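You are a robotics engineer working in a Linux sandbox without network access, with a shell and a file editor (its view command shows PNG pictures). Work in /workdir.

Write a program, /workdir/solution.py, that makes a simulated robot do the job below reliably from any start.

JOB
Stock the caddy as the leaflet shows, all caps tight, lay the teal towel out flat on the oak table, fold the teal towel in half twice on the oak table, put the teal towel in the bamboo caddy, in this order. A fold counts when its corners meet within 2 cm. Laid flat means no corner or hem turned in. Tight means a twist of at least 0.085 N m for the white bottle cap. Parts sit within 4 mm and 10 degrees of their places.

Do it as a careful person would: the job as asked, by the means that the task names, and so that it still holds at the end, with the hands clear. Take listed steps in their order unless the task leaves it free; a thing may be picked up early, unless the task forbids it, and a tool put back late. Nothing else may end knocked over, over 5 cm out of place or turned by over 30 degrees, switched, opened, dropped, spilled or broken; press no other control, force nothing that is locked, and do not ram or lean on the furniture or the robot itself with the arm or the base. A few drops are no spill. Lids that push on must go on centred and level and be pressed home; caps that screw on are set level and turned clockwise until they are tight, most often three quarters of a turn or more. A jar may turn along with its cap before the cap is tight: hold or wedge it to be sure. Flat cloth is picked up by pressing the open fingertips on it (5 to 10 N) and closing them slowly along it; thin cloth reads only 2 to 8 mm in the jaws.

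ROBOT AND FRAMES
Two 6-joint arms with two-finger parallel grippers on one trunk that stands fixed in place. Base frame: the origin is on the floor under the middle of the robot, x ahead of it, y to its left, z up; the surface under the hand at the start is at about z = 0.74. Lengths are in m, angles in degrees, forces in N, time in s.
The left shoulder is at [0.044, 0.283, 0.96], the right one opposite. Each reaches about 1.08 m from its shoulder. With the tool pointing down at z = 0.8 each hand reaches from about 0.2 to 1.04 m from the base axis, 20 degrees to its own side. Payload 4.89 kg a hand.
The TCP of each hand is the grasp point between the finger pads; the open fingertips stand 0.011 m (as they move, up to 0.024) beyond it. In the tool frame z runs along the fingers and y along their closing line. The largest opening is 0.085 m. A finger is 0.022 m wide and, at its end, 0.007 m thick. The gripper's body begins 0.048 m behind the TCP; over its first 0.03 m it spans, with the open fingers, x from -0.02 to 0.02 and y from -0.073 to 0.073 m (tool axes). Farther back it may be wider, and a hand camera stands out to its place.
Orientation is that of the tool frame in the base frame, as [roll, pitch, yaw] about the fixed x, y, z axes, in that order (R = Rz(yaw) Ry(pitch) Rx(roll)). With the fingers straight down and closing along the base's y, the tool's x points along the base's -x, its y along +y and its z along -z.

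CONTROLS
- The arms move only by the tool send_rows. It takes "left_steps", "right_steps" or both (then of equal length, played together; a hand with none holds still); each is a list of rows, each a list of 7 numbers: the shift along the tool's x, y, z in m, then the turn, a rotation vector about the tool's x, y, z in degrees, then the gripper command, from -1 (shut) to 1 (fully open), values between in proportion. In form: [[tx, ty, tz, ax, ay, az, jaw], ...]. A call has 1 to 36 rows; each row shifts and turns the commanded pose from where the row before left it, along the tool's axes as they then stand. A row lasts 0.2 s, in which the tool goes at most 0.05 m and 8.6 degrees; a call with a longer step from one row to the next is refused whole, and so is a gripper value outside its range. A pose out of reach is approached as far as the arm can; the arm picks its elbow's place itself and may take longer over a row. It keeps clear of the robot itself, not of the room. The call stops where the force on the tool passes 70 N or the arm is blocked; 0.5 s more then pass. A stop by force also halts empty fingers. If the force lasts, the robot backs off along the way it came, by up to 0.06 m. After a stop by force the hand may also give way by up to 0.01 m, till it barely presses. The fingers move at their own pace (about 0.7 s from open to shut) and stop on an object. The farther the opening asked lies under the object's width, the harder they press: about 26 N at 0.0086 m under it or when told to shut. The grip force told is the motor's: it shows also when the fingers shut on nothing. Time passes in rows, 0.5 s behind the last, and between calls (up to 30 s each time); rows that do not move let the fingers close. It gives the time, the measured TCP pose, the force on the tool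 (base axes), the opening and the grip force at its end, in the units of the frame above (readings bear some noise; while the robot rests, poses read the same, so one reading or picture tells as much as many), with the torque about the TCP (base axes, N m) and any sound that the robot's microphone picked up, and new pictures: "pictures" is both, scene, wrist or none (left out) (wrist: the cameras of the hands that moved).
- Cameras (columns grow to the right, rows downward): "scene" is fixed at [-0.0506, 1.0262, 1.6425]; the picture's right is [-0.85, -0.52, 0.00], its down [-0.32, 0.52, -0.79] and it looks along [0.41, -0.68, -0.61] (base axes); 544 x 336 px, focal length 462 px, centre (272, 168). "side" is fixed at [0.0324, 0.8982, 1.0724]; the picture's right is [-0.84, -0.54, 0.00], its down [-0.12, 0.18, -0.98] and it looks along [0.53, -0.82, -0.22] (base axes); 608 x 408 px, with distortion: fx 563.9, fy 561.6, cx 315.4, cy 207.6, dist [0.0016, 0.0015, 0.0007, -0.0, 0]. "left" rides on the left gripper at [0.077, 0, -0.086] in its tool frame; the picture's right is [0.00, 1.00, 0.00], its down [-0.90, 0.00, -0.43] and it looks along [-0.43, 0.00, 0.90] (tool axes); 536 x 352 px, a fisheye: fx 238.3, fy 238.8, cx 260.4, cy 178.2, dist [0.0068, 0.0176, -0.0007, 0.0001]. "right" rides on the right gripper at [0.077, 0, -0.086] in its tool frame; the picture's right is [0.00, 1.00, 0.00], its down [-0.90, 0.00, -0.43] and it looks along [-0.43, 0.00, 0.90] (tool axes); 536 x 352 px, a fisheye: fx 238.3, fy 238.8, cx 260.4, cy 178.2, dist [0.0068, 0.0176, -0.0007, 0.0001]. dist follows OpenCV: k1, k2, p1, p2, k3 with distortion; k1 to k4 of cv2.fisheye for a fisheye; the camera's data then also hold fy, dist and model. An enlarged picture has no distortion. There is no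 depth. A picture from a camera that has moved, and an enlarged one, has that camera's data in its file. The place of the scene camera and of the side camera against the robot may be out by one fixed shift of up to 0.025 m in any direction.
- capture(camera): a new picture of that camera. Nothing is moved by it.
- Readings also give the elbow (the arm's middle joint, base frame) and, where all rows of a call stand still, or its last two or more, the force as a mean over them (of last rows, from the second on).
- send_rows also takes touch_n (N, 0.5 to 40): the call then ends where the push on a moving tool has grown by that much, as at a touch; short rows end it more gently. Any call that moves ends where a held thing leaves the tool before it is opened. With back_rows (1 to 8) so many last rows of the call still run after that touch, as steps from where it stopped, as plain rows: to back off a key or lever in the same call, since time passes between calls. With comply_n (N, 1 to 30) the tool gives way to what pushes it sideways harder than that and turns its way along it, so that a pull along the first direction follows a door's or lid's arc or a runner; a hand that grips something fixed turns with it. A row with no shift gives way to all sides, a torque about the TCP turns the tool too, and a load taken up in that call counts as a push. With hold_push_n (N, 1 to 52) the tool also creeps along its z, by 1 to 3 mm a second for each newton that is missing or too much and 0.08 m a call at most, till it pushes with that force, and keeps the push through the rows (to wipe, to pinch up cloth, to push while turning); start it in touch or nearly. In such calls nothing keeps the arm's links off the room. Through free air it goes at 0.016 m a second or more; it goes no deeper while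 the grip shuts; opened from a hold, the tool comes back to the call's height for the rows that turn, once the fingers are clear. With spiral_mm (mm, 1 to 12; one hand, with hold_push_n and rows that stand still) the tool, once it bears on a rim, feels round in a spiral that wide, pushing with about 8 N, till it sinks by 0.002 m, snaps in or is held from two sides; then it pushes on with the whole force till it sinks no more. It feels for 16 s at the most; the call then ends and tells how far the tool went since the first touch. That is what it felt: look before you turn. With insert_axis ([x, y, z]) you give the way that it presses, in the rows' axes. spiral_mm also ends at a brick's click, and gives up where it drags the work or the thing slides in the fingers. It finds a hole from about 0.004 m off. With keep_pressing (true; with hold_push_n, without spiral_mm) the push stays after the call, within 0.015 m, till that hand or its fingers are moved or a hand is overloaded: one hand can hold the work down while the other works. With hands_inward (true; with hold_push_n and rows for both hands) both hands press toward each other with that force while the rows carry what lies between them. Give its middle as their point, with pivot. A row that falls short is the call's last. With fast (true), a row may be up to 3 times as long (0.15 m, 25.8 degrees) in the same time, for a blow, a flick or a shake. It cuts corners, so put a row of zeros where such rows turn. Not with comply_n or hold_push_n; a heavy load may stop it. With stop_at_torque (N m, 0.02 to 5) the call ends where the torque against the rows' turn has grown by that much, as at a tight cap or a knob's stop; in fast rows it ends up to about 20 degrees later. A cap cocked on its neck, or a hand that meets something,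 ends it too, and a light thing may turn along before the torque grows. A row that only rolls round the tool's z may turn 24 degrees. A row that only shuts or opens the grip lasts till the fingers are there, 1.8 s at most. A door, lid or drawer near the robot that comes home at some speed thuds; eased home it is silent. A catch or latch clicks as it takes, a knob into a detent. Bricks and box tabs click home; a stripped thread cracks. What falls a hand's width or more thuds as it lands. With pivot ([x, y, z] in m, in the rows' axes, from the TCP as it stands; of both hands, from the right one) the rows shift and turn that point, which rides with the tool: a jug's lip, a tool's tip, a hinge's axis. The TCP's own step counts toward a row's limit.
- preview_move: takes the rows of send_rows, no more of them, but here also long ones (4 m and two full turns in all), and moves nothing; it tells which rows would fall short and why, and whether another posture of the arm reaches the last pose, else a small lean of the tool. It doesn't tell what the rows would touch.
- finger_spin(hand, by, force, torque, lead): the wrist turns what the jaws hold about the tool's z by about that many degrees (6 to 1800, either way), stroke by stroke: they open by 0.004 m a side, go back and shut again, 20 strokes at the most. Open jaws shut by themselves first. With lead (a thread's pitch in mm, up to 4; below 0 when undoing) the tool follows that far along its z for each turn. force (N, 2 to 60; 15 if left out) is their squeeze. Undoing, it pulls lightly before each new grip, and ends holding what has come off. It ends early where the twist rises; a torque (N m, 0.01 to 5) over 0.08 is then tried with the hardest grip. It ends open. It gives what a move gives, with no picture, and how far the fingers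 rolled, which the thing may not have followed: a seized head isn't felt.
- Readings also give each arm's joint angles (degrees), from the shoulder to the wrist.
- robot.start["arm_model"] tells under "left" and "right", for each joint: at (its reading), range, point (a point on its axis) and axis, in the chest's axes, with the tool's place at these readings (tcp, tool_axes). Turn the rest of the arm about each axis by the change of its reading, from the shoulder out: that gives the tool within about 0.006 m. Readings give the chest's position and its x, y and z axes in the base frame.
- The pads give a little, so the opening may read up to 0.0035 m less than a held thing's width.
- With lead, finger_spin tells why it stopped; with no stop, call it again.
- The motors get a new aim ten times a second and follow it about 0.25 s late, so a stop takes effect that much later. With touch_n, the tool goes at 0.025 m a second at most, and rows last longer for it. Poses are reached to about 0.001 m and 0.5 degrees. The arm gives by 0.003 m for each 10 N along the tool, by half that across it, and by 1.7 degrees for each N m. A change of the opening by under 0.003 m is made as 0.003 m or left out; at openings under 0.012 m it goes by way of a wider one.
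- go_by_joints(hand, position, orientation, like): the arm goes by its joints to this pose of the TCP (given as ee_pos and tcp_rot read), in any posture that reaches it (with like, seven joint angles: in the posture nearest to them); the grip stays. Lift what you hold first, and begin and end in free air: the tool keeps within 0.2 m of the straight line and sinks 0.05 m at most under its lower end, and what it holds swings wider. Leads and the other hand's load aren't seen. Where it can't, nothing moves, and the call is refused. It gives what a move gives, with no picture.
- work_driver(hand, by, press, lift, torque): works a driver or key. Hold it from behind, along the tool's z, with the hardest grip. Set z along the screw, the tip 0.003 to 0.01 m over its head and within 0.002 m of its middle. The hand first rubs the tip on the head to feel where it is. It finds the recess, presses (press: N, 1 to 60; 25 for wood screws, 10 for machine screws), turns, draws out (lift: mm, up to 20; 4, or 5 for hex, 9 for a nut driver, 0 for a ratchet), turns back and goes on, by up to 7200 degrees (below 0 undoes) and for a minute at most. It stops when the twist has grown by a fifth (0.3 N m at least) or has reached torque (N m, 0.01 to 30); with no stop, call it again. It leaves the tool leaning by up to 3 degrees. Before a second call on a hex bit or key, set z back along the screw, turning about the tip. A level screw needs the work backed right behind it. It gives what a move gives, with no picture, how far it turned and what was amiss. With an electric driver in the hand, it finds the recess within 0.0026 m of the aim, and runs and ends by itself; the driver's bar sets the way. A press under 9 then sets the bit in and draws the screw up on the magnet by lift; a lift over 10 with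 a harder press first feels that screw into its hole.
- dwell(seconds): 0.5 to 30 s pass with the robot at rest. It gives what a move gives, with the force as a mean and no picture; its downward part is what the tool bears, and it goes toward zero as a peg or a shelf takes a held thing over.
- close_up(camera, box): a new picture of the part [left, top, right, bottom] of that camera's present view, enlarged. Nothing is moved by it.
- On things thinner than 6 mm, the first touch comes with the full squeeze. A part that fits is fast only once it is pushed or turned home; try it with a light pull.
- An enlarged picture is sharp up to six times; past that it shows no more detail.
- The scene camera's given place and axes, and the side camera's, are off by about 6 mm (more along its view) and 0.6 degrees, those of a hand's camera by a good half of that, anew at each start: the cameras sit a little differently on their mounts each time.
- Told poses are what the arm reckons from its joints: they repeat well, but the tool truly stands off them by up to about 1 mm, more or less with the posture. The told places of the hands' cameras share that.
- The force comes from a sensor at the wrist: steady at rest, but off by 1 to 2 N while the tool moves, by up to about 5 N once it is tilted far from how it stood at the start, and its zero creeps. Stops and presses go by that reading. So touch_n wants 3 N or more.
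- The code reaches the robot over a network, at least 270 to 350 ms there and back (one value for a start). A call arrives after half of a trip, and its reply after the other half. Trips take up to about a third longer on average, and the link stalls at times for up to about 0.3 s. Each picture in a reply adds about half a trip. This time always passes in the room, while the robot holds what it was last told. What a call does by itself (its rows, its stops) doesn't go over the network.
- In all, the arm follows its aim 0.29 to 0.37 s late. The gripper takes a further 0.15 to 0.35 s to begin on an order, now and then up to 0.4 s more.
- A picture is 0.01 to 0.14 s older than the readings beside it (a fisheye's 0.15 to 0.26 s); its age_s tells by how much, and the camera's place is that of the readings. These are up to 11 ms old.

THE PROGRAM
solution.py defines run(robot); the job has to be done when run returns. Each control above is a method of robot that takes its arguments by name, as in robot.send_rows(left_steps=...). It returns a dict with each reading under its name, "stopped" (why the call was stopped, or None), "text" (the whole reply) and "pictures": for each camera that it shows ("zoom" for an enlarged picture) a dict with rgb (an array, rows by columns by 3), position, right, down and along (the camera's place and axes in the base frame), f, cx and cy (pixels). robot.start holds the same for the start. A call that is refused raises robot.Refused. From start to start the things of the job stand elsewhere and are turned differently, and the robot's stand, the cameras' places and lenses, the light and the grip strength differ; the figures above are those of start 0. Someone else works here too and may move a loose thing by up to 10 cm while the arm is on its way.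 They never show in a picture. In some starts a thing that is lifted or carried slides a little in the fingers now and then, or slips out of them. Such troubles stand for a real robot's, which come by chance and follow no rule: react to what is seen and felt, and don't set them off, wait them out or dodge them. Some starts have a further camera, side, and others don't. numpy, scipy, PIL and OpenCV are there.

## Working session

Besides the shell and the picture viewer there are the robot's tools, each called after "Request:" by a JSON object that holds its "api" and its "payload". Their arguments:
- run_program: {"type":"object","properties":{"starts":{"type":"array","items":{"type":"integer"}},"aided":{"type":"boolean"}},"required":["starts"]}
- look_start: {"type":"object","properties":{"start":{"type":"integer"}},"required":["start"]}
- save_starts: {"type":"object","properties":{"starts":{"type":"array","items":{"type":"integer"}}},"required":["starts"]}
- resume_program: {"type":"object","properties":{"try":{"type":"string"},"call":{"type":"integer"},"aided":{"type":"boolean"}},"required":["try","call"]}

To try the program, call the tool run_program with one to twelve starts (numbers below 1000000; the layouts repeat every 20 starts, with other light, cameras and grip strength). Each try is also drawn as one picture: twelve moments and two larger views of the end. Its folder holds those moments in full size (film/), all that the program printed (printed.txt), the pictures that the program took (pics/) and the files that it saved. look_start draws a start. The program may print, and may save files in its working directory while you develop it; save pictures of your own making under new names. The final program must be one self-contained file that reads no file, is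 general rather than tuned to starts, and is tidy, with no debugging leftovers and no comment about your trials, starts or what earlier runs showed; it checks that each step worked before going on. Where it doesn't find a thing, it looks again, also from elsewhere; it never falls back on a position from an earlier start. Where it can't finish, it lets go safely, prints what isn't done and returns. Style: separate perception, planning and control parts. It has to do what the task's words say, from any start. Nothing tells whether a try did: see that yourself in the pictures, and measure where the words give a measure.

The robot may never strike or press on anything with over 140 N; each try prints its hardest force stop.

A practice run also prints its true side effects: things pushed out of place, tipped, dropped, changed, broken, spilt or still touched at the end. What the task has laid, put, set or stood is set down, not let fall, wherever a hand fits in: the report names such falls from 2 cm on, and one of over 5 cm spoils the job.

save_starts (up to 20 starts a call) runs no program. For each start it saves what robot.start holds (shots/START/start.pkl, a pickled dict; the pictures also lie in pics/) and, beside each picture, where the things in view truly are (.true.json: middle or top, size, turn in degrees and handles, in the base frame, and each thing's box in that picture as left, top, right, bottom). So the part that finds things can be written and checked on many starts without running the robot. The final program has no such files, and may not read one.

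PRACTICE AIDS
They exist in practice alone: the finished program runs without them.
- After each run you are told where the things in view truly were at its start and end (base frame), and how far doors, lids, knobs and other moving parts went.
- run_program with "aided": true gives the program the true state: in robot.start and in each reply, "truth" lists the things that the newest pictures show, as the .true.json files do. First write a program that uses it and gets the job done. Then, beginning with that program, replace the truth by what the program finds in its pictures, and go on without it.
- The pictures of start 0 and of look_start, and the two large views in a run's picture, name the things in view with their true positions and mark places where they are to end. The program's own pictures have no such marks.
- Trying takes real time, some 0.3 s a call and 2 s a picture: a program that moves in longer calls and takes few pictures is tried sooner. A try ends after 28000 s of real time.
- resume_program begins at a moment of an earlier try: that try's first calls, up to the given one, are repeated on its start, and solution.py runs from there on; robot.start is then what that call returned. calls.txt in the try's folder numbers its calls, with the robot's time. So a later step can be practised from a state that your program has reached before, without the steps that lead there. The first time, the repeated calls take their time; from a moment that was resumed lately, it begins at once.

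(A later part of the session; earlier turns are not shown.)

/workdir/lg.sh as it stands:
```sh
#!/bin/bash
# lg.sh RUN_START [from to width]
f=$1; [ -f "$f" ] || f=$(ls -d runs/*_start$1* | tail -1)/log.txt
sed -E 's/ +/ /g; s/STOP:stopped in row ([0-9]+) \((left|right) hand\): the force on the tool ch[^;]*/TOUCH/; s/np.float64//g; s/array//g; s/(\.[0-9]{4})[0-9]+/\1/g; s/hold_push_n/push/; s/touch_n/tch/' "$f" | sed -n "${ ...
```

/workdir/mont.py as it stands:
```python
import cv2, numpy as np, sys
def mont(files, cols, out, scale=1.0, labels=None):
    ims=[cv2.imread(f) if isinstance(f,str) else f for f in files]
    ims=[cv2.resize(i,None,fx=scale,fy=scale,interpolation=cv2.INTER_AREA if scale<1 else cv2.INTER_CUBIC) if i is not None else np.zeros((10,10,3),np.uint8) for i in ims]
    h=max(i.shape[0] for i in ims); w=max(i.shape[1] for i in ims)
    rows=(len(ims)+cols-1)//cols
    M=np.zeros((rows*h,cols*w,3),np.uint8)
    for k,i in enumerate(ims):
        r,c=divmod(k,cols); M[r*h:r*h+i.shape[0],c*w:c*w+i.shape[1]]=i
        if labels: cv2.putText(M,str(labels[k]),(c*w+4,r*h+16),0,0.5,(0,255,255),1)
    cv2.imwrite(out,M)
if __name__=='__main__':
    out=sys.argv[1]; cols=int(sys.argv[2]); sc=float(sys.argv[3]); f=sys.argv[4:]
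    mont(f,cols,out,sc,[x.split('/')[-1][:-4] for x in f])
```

View /workdir/v/m.png

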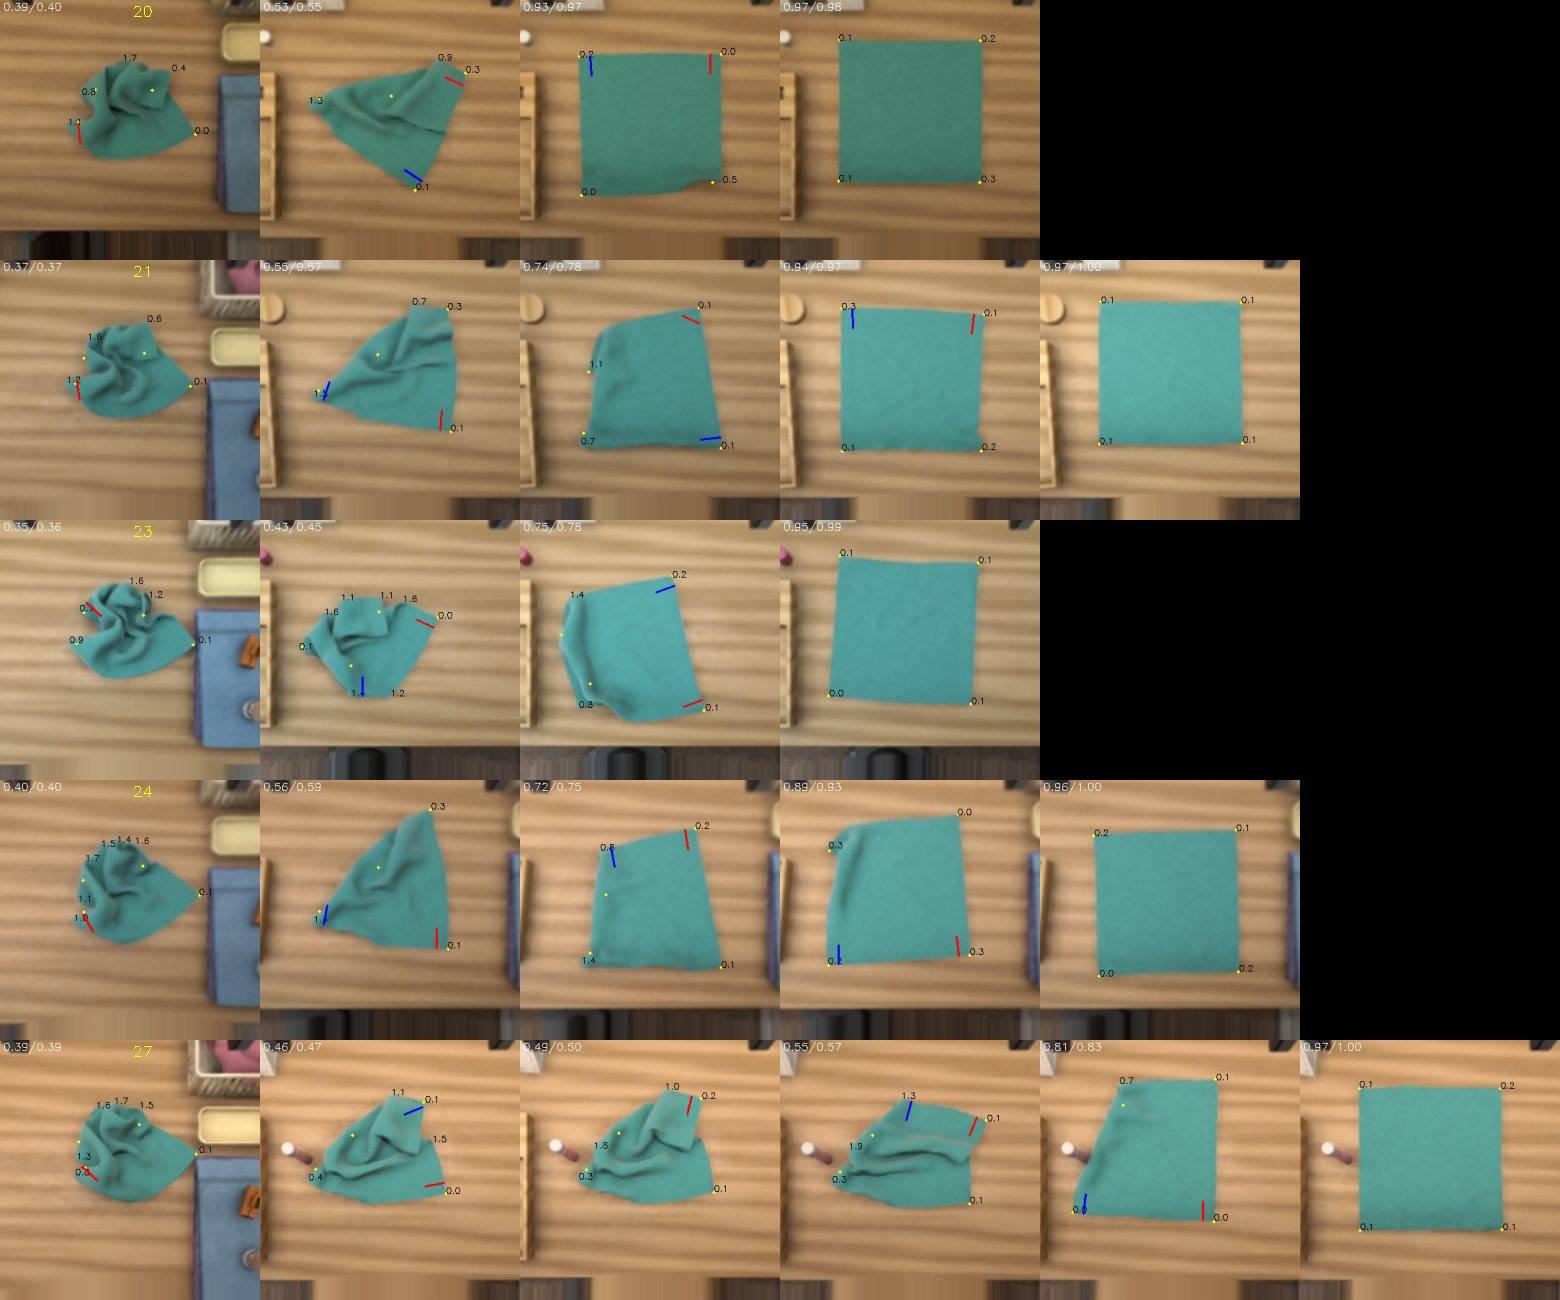

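```bash
cd /workdir && python3 mont.py v/m.png 4 1.1 runs/030_start25/o02.png runs/030_start25/o03.png runs/030_start29/o02.png runs/030_start29/o03.png runs/030_start22/o03.png runs/030_start26/o03.png runs/030_start28/o03.png runs/030_start27/o06.png; ./lg.sh 29 | tail -32; ls runs/030_start29/film
```

```text
34 t74 r [ 0.4547 -0.2584 0.8104] y69 F[0.4, 0.5, 0.0] T-0.02 w0.0404 g0.1 
35 t77 r [ 0.4564 -0.2592 0.7661] y69 F[-0.5, 0.1, 2.8] T-0.01 w0.0404 g0.1 tch=4 TOUCH; the commanded pose now l
36 t79 r [ 0.4573 -0.2593 0.7683] y69 F[1.8, 0.4, 8.5] T0.0 w0.0044 g43.7 push=6 
37 t84 r [0.4878 0.0397 0.7731] y69 F[0.4, -0.3, 0.0] T0.01 w0.004 g43.9 
38 t85 r [0.4878 0.0395 0.773 ] y69 F[0.4, 0.3, 0.2] T-0.01 w0.03 g0.0 
39 t87 r [0.4879 0.0396 0.8429] y69 F[0.6, 0.2, 0.0] T-0.02 w0.03 g0.1 
40 t88 l [0.4506 0.4204 1.0786] y-0 F[-1.0, 0.3, 0.0] T0.0 w0.04 g0.0 r [0.4877 0.0392 0.9101] y69 F[0.4, 0.2, -0.3] T-0.01 w0.03 g0.0 
41 t93 l [0.4499 0.3197 1.08 ] y-45 F[-0.5, 0.3, -0.3] T-0.01 w0.0852 g0.1 r [ 0.4708 -0.0997 1.1197] y0 F[0.2, 0.2, -0.8] T-0.02 w0.0852 g0.0 
42 look right
 OUTLINE 2 area 0.684 open 0.71 whole True flat False [[0.55, -0.109, 0.743], [0.599, -0.304, 0.743], [0.332, -0.181, 0.744], [0.476, 0.076, 0.743]]
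 OPTS [('0.34', -1), ('0.46', -1), ('1.22', 1), ('3.58', 1)]
== spread -1
44 t98 l [0.4837 0.0451 0.811 ] y-122 F[0.0, -0.1, 0.0] T-0.01 w0.04 g0.1 r [ 0.3606 -0.1713 0.8103] y60 F[0.1, -0.3, 0.2] T-0.01 w0.0404 g0.1 
45 t102 l [0.4833 0.0454 0.7666] y-122 F[-0.2, 0.2, 2.3] T-0.01 w0.04 g0.0 tch=4 TOUCH; the commanded pose now li
46 t105 r [ 0.3618 -0.1716 0.7663] y60 F[-0.5, 0.1, 3.3] T-0.01 w0.0404 g0.1 tch=4 TOUCH; the commanded pose now l
47 t106 l [0.4839 0.0449 0.7677] y-122 F[0.2, 0.4, 6.6] T0.0 w0.004 g43.8 r [ 0.3618 -0.1714 0.7675] y60 F[-1.2, 0.0, 6.3] T-0.03 w0.004 g43.8 push=6 
48 t110 l [0.4994 0.024 1.0909] y-90 F[-1.1, 0.8, -0.6] T-0.13 w0.004 g43.6 r [ 0.5014 -0.2248 1.0908] y90 F[-0.3, 0.5, -0.6] T-0.16 w0.0036 g44.3 
49 t111 l [0.4999 0.0277 1.0941] y-90 F[-0.2, -1.8, 0.1] T-0.12 w0.004 g43.7 r [ 0.4999 -0.2273 1.0942] y90 F[-0.1, 2.2, 0.0] T-0.14 w0.0036 g43.6 tch=3 
50 t119 l [0.3727 0.0281 0.7781] y-90 F[-0.5, -2.8, -0.3] T-0.1 w0.004 g43.9 r [ 0.3709 -0.2289 0.7792] y90 F[0.4, 3.4, -0.1] T-0.13 w0.0036 g43.9 
51 t121 l [0.3735 0.0289 0.7781] y-90 F[0.2, 0.2, 0.3] T0.0 w0.03 g0.1 r [ 0.3715 -0.2293 0.7789] y90 F[0.1, 0.4, -0.1] T-0.02 w0.0296 g0.0 
52 t123 l [0.373 0.028 0.8484] y-90 F[-0.2, -0.1, -0.8] T-0.02 w0.03 g0.1 r [ 0.3715 -0.2295 0.8487] y90 F[-0.3, -0.1, -0.4] T-0.02 w0.0296 g0.0 
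53 t124 l [0.3734 0.0276 0.9097] y-90 F[-0.1, 0.9, -0.5] T-0.01 w0.03 g0.1 r [ 0.3712 -0.2295 0.9095] y90 F[-0.2, 0.1, -0.7] T-0.02 w0.0296 g0.1 
54 t129 l [0.4497 0.3199 1.081 ] y-45 F[-1.5, 0.3, -0.8] T-0.02 w0.0852 g0.1 r [ 0.4692 -0.0992 1.1212] y0 F[0.1, 0.0, -0.7] T-0.02 w0.0848 g0.1 
55 look right
 OUTLINE 3 area 0.965 open 0.99 whole True flat True [[0.621, 0.046, 0.764], [0.635, -0.239, 0.743], [0.341, -0.246, 0.743], [0.332, 0.048, 0.744]]
real 265 s
END micellar water bottle [0.326, 0.535, 0.791] 0 [0.74, 0.842]
END cotton pad jar [0.565, 0.067, 0.773] 0 [0.74, 0.806]
END face brush [0.491, 0.446, 0.787] 0 [0.74, 0.834]
END white bottle cap [0.411, 0.519, 0.749] 0 [0.74, 0.758]
END bamboo jar lid [0.531, 0.554, 0.747] 0 [0.74, 0.754]
END brush cover [0.615, 0.331, 0.753] 0 [0.74, 0.767]
00_0s.png
01_15s.png
02_20s.png
03_35s.png
04_44s.png
05_69s.png
06_77s.png
07_93s.png
08_98s.png
09_111s.png
10_119s.png
11_130s.png
```

View /workdir/v/m.png

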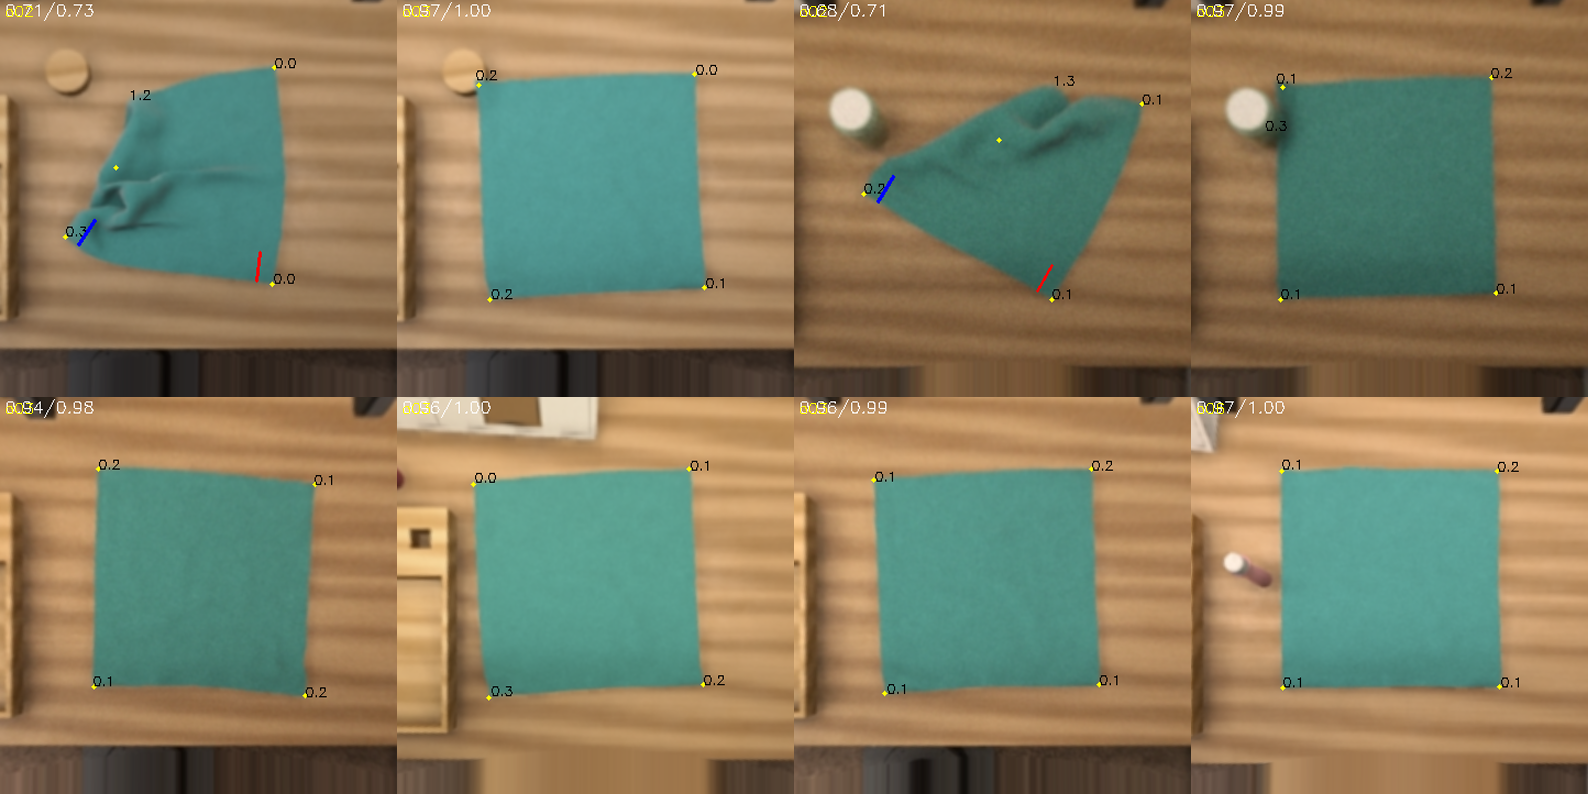

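View /workdir/runs/030_start29/film.png

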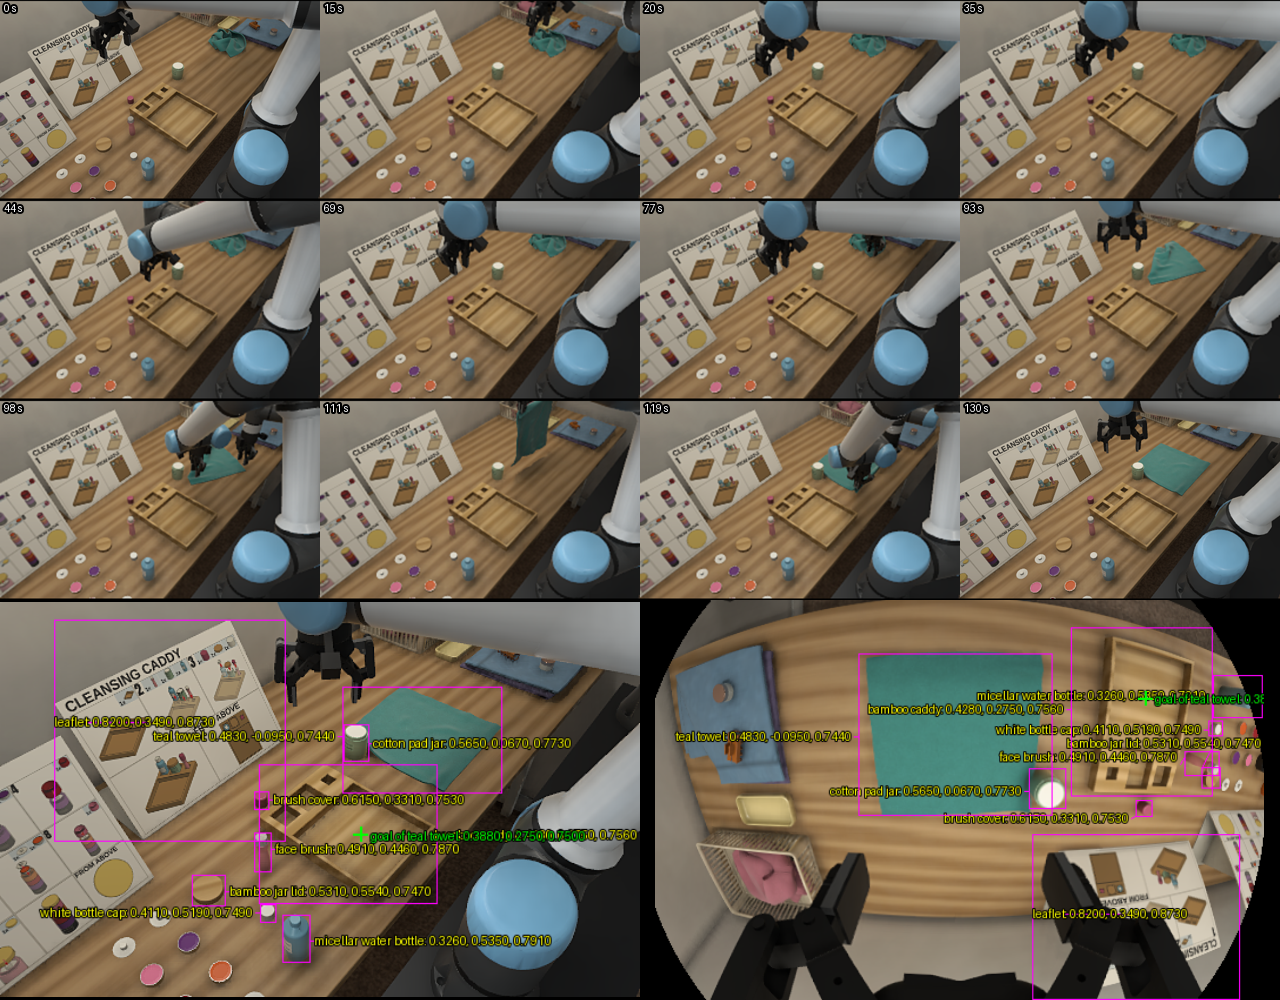

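```bash
cd /workdir; sed -n 1,60p dev/exp022.py; grep -n "def pinch2" -A16 dev/tw.py
```

```text
def lean(f,deg): return Rot.from_rotvec(V(-f[1],f[0],0)*deg,degrees=True).as_matrix()
def tip(p,z,R): return V(p[0],p[1],TZ+z)-0.024*R[:,2]
def carry(A,G,E,f,t1,zend,peak=0.115):
    W=[(0.06,0.025,0),(0.18,0.055,.1),(0.38,0.10,.4),(0.58,peak,.7),(0.8,0.08,1)]
    def wp(h,t,z,ta):
        R=lean(f,t1*ta)@down(G[h][1]); return (tip(G[h][0]+(E[h]-G[h][0])*t,z,R),R,None)
    A.path({h:[wp(h,*x) for x in W] for h in G},step=0.02); tc(A)
    A.path({h:[wp(h,1,zend,1)] for h in G},step=0.015,pictures='wrist'); tc(A)
    A.path({h:[(None,None,0.025)] for h in G},pictures='wrist'); tc(A)
    A.path({h:[(A.pos(h)-A.R(h)[:,2]*0.07,None,None)] for h in G})
def run(robot):
    A=Arms(robot); h='right'; u=rot('z',16)[:2,1]
    A.go(h,A.pos(h)+V(*(-0.003*u),0.004),None,0.075,pictures='wrist'); A.grip(h,0.075,pictures='wrist'); tc(A)
    A.go(h,A.pos(h)+V(0,0,0.1),pictures='wrist'); tc(A)
62:def pinch2(A,G,w=0.04,push=6):
63-    A.path({h:[(V(*p,TZ+0.11),down(y),w),(V(*p,TZ+0.036),None,None)] for h,(p,y) in G.items()})
64-    for h,(p,y) in G.items():
65-        A.go(h,V(*p,TZ+0.01),touch_n=4)
66-        A.grip(h,0,hold_push_n=push)
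67-        if A.width(h)>0.0015 and A.st[h+'_gripper_force']<15:
68-            A.grip(h,0.02); A.grip(h,0)
69-    return all(A.width(h)>0.0015 for h in G)
70-def let_go(A,hs,w=0.04,up=0.07):
71-    A.path({h:[(None,None,w)] for h in hs})
72-    A.path({h:[(A.pos(h)+V(0,0,up),None,None)] for h in hs})
73-class Towel:
74-    def __init__(s,A):
75-        s.A=A; s.n=0
76-        if not any(t['name']=='oak table' for t in A.st.get('truth',[])): A.cap('right')
77-        T=[t for t in A.st['truth'] if t['name']=='oak table'][0]['top']
78-        cad=[t for t in A.st['truth'] if t['name']=='bamboo caddy' and 'top' in t][0]
```

```bash
cd /workdir && cat src/b_see.py | sed -n 1,110p; cat src/c_parts.py
```

```text
# ======================================================================================
# Perception: pictures
# ======================================================================================

OAK_TINT = np.array([-0.22, -0.33])   # log(G/R), log(B/G) of the table top in neutral light


def ramp(value, zero, one):
    return np.clip((value - zero) / (one - zero), 0.0, 1.0)


def picture_axes(picture):
    axes = np.array([picture["right"], picture["down"], picture["along"]], float).T
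    return Rotation.from_matrix(axes).as_matrix()


class Mount:
    """Where a hand's camera sits: as told, and its error (shift, turn), both in the camera's axes."""

    def __init__(self, picture, tool_pos):
        self.lever = (np.asarray(picture["position"], float) - tool_pos) @ picture_axes(picture)
        self.error = np.zeros(6)


class View:
    """A hand camera's picture, placed by the tool's pose and the camera's mount."""

    def __init__(self, picture, tool_pos, tool_rot, opening, mount, cast=None):
        self.picture, self.mount, self.told_axes = picture, mount, picture_axes(picture)
        self.tool_pos, self.tool_rot, self.opening = tool_pos, tool_rot, opening
        self.fisheye = picture.get("model") == "fisheye"
        rgb = picture["rgb"].astype(np.float32)
        self.rgb = cv2.GaussianBlur(rgb, (0, 0), 0.6 if self.fisheye else 1.2)
        self.cast = self._colour_cast() if cast is None else cast

    def _colour_cast(self):
        log = np.log(self.rgb[::4, ::4].reshape(-1, 3) + 4)
        tint = np.diff(log[log[:, 1] > 4.0], axis=1) - OAK_TINT
        cast = np.zeros(2)
        for window in (0.16, 0.10, 0.07):
            wood = tint[np.linalg.norm(tint - cast, axis=1) < window]
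            if len(wood) > 200:
                cast = np.median(wood, axis=0)
        return cast

    @property
    def position(self):
        return self.tool_pos + self.told_axes @ (self.mount.lever + self.mount.error[:3])

    def with_tool_at(self, position, axes):
        """This picture as if taken from another pose; what the hand holds looks the same from there."""
        view = copy.copy(self)
        view.told_axes = axes @ self.tool_rot.T @ self.told_axes
        view.tool_pos, view.tool_rot = position, axes
        return view

    def project(self, points):
        axes = self.told_axes @ Rotation.from_rotvec(self.mount.error[3:]).as_matrix()
        x, y, z = np.moveaxis((points - self.position) @ axes, -1, 0)
        lens = self.picture
        if self.fisheye:
            r = np.hypot(x, y) + 1e-12
            angle = np.arctan2(r, z)
            scale = angle * np.polyval([*lens["dist"][::-1], 1.0], angle ** 2) / r
        else:
            scale = 1 / np.maximum(z, 1e-6)
        return np.stack([lens["f"] * x * scale + lens["cx"] - 0.5,
                         lens.get("fy", lens["f"]) * y * scale + lens["cy"] - 0.5], -1)

    def pixel_size(self, points):
        """The length that the finest detail of the picture spans at these points."""
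        return dist(points, self.position) / self.picture["f"] * (1.0 if self.fisheye else 2.0)

    def sees(self, points):
        """Whether the points are in the picture and not behind the hand's own fingers."""
        pixel = self.project(points)
        size = np.array(self.rgb.shape[1::-1])
        seen = np.all((pixel > 3) & (pixel < size - 4), axis=-1)
        if self.fisheye:
            seen &= dist(pixel, size / 2) < 0.47 * size[0]
        eye = (self.position - self.tool_pos) @ self.tool_rot
        ray = (points - self.position) @ self.tool_rot
        for side in (0.012, -0.012):
            share = (side - eye[0]) / np.minimum(ray[..., 0], -1e-9)
            outward = np.abs(eye[1] + share * ray[..., 1]) - self.opening / 2
            back = tip_length(self.opening) + 0.003 - (eye[2] + share * ray[..., 2])
            finger = (outward > -0.003) & (back > 0) & (outward < 0.014 + 1.2 * back)
            seen &= ~((share < 1) & (finger | (back > 0.07)))
        return seen

    def sample(self, points):
        pixel = self.project(points).astype(np.float32)
        flat = pixel.reshape(-1, 2)
        flat = np.pad(flat, ((0, -len(flat) % 1024), (0, 0))).reshape(-1, 1024, 2)
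        rgb = cv2.remap(self.rgb, flat, None, cv2.INTER_LINEAR, borderMode=cv2.BORDER_REPLICATE)
        return rgb.reshape(-1, 3)[:pixel.size // 2].reshape(pixel.shape[:-1] + (3,))

    def tint(self, rgb):
        return np.diff(np.log(rgb + 4), axis=-1) - self.cast

    def contrast(self, points, normals):
        """The colour steps against the normals at points (places, trials, 3), as shares of each place's brightness."""
        step = normals * self.pixel_size(points)[..., None]
        inner, outer = self.sample(points - step), self.sample(points + step)
        return (inner - outer) / (0.5 * (inner + outer).mean((1, 2), keepdims=True) + 20)


# ======================================================================================
# Perception: the caddy, and the cameras' mounts
# ======================================================================================
# ======================================================================================
# Perception: the parts
# ======================================================================================

def hidden_by(part, foot, eye, points, margin=0.0):
    """Whether the upright part, grown by the margin, stands between the eye and the points."""
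    radii, heights = np.array(part.profile).T
    levels = np.linspace(0, part.height, 40)
    share = (foot[2] + levels - eye[2]) / (points[:, 2:] - eye[2])
    crossing = eye[:2] + share[..., None] * (points[:, None, :2] - eye[:2])
    return np.any((share < 0.998) & (dist(crossing, foot[:2]) < np.interp(levels, heights, radii) + margin), axis=1)


def part_edges(part, foot, eye):
    """Points on the visible rims and flanks of the upright part, and the directions across them."""
    toward, reach = bearing(eye[:2] - foot[:2]), dist(eye[:2], foot[:2])
    points, tangents, outward = [], [], []
    for radius, height in [part.profile[k] for k in part.rims]:
        radial = heading(np.arange(0, 360, 7.5))
        points += list(at_height(radius * radial, height))
        tangents += list(at_height(left_of(radial), 0))
        outward += list(at_height(radial, 0))
    for (r0, z0), (r1, z1) in zip(part.profile, part.profile[1:]):
        for z in np.arange(z0 + 0.0015, z1 - 0.001, 0.002):
            flare = (r1 - r0) / (z1 - z0)
            radius = r0 + flare * (z - z0)
            cosine = (radius + flare * (eye[2] - foot[2] - z)) / reach
            if abs(cosine) < 1:
                for radial in heading(toward + np.degrees(np.arccos(cosine)) * np.array([-1, 1])):
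                    points.append(vec(radius * radial, z))
                    tangents.append(vec(flare * radial, 1))
                    outward.append(vec(radial, 0))
    points = foot + np.array(points)
    normals = unit(np.cross(tangents, points - eye))
    normals *= np.sign(np.sum(normals * outward, -1, keepdims=True))
    visible = ~hidden_by(part, foot, eye, points, margin=-0.0004)
    return points[visible], normals[visible]


def seen_edges(view, part, foot, standing):
    points, normals = part_edges(part, foot, view.position)
    seen = view.sees(points)
    for other, other_foot in standing:
        seen &= ~hidden_by(other, other_foot, view.position, points, margin=0.002)
    return points[seen], normals[seen]


def edge_support(view, points, normals, shifts):
    """For each shift of an outline, the sum of the edge strengths along it."""
    if not len(points):
        return np.zeros(len(shifts))
    step = np.linalg.norm(view.contrast(points[:, None] + shifts, normals[:, None]), axis=-1)
    return np.sum(step / (step.max(1, keepdims=True) + 0.12), axis=0)


def colour_match(view, part, rgb):
    tolerance = 0.07 + 0.2 * np.hypot(*part.tint)
    return ramp(dist(view.tint(rgb), part.tint), 1.6 * tolerance, 0.8 * tolerance) * (rgb.max(-1) > 25)


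def agreement(steps, floor):
    """How far the steps across an outline all point the same way, from 0 to 1."""
    return np.linalg.norm(np.mean(steps / (np.linalg.norm(steps, axis=-1, keepdims=True) + floor), axis=0))


def likeness(view, part, foot, standing=(), least=0.6):
    """How well the picture shows the part at this place, from 0 to 1; None where that place is hidden."""
    radius, height = part.profile[part.face]
    radial = at_height(heading(np.arange(0, 360, 10)), 0)
    rim, face = (foot + vec(0, 0, height) + share * radius * radial for share in (1.0, 0.6))
    seen = view.sees(rim)
    for other, other_foot in standing:
        seen &= ~hidden_by(other, other_foot, view.position, rim)
    points, normals = seen_edges(view, part, foot, standing)
    if seen.mean() < least or len(points) < 20:
        return None
    pixel = normals * view.pixel_size(points)[:, None]
    steps = view.contrast(points[:, None] + np.arange(-3, 4)[:, None] * pixel[:, None], normals[:, None])
    strength = np.linalg.norm(steps, axis=-1)
    crest = strength[:, 2:5].max(1)
    edges = np.mean(ramp(crest, 0.03, 0.09) * ramp(crest / (strength.max(1) + 1e-6), 0.6, 0.95))
    closed = agreement(view.contrast(rim[seen, None], radial[seen, None])[:, 0], 0.04)
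    beyond = 2 * (points + 0.0015 * normals) - view.position
    outer = ~hidden_by(part, foot, view.position, beyond)
    if part.tinted and outer.sum() > 10:
        inside, outside = (view.tint(view.sample((points + k * pixel)[outer])) for k in (-2, 2))
        closed = max(closed, agreement(inside - outside, 0.03))
    return np.sqrt(edges * colour_match(view, part, view.sample(face[seen])).mean()) * closed


def fit_part(views, part, foot, window, standing=()):
    """The part's foot, within the window round a guess, that the pictures' edges support best."""
    for half, cells in ((window, 8), (window / 4, 5), (window / 16, 4)):
        shifts = at_height(Grid.around((0, 0), half, half / cells).xy.reshape(-1, 2), 0)
        support = sum(edge_support(view, *seen_edges(view, part, foot, standing), shifts) for view in views)
        foot = foot + shifts[support.argmax()] * (support.max() > 0)
    return foot


def fit_hold(view, hold, shift, tilt):
    """The held part's seat in the jaws, which may have slid along the pads or turned between them."""
    origin = np.zeros(3)
    for share in (1.0, 0.3, 0.08):
        steps = np.linspace(-share, share, 11)
        upright = view.with_tool_at(*hold.pose_for(origin, 0))
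        points, normals = seen_edges(upright, hold.part, origin, ())
        trials = [Hold(hold.part, (hold.foot + shift * vec(x, 0, z)) @ turn((0, 1, 0), tilt * t), hold.pitch + tilt * t)
                  for t in (steps if tilt else (0,)) for x in steps for z in steps]
        local = (points @ upright.tool_rot)
        moved = np.stack([upright.tool_pos + (trial.foot + local @ turn((0, 1, 0), trial.pitch - hold.pitch))
                          @ upright.tool_rot.T for trial in trials], 1)
        hold = trials[edge_support(upright, points, normals, moved - points[:, None]).argmax()]
    return hold


def hold_likeness(view, hold):
    return likeness(view.with_tool_at(*hold.pose_for(np.zeros(3), 0)), hold.part, np.zeros(3), least=0.25) or 0.0


def face_response(view, part, grid, foot_z):
    """How much each cell looks like the middle of the part's top face, and whether the view can tell."""
    radius, height = part.profile[part.face]
    points = at_height(grid.xy, foot_z + height)
    rgb = view.sample(points)
    log = np.log(rgb + 20)
    slopes = [ndimage.gaussian_filter(log, (0.8, 0.8, 0), order=order) for order in ((1, 0, 0), (0, 1, 0))]
    size = np.sqrt(sum((slope ** 2).sum(-1, keepdims=True) for slope in slopes)) + 0.04
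    offsets = grid.offsets(radius + grid.cell)
    ring = np.maximum(0, 1 - np.abs(np.linalg.norm(offsets, axis=-1) - radius) / grid.cell)
    kernel = (unit(offsets) * ring[..., None] / ring.sum()).astype(np.float32)
    rim = np.linalg.norm(sum(cv2.filter2D(slopes[k] / size, -1, kernel[..., k]) for k in (0, 1)), axis=-1)
    colour = grid.ring_mean(colour_match(view, part, rgb), 0, 0.75 * radius)
    return rim * colour, grid.ring_mean(view.sees(points), 0, radius) > 0.8


def search_part(views, part, grid, allowed, standing=(), foot_z=TABLE_Z):
    """Places where the part may stand, with their likeness, the best first."""
    responses, seen = map(np.array, zip(*(face_response(view, part, grid, foot_z) for view in views)))
    score = allowed * (responses * seen).sum(0) / (seen.sum(0) + 0.5)
    found = []
    for _ in range(6):
        xy = grid.xy.reshape(-1, 2)[score.argmax()]
        if score.max() > 0.05:
            score[dist(grid.xy, xy) < 0.015] = 0
            foot = fit_part(views, part, at_height(xy, foot_z), 0.004, standing)
            marks = [m for m in (likeness(view, part, foot, standing) for view in views) if m is not None]
            found.append((sum(marks) / max(len(marks), min(len(views), 1.5)), foot))
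    return sorted(found, key=lambda item: -item[0])
```

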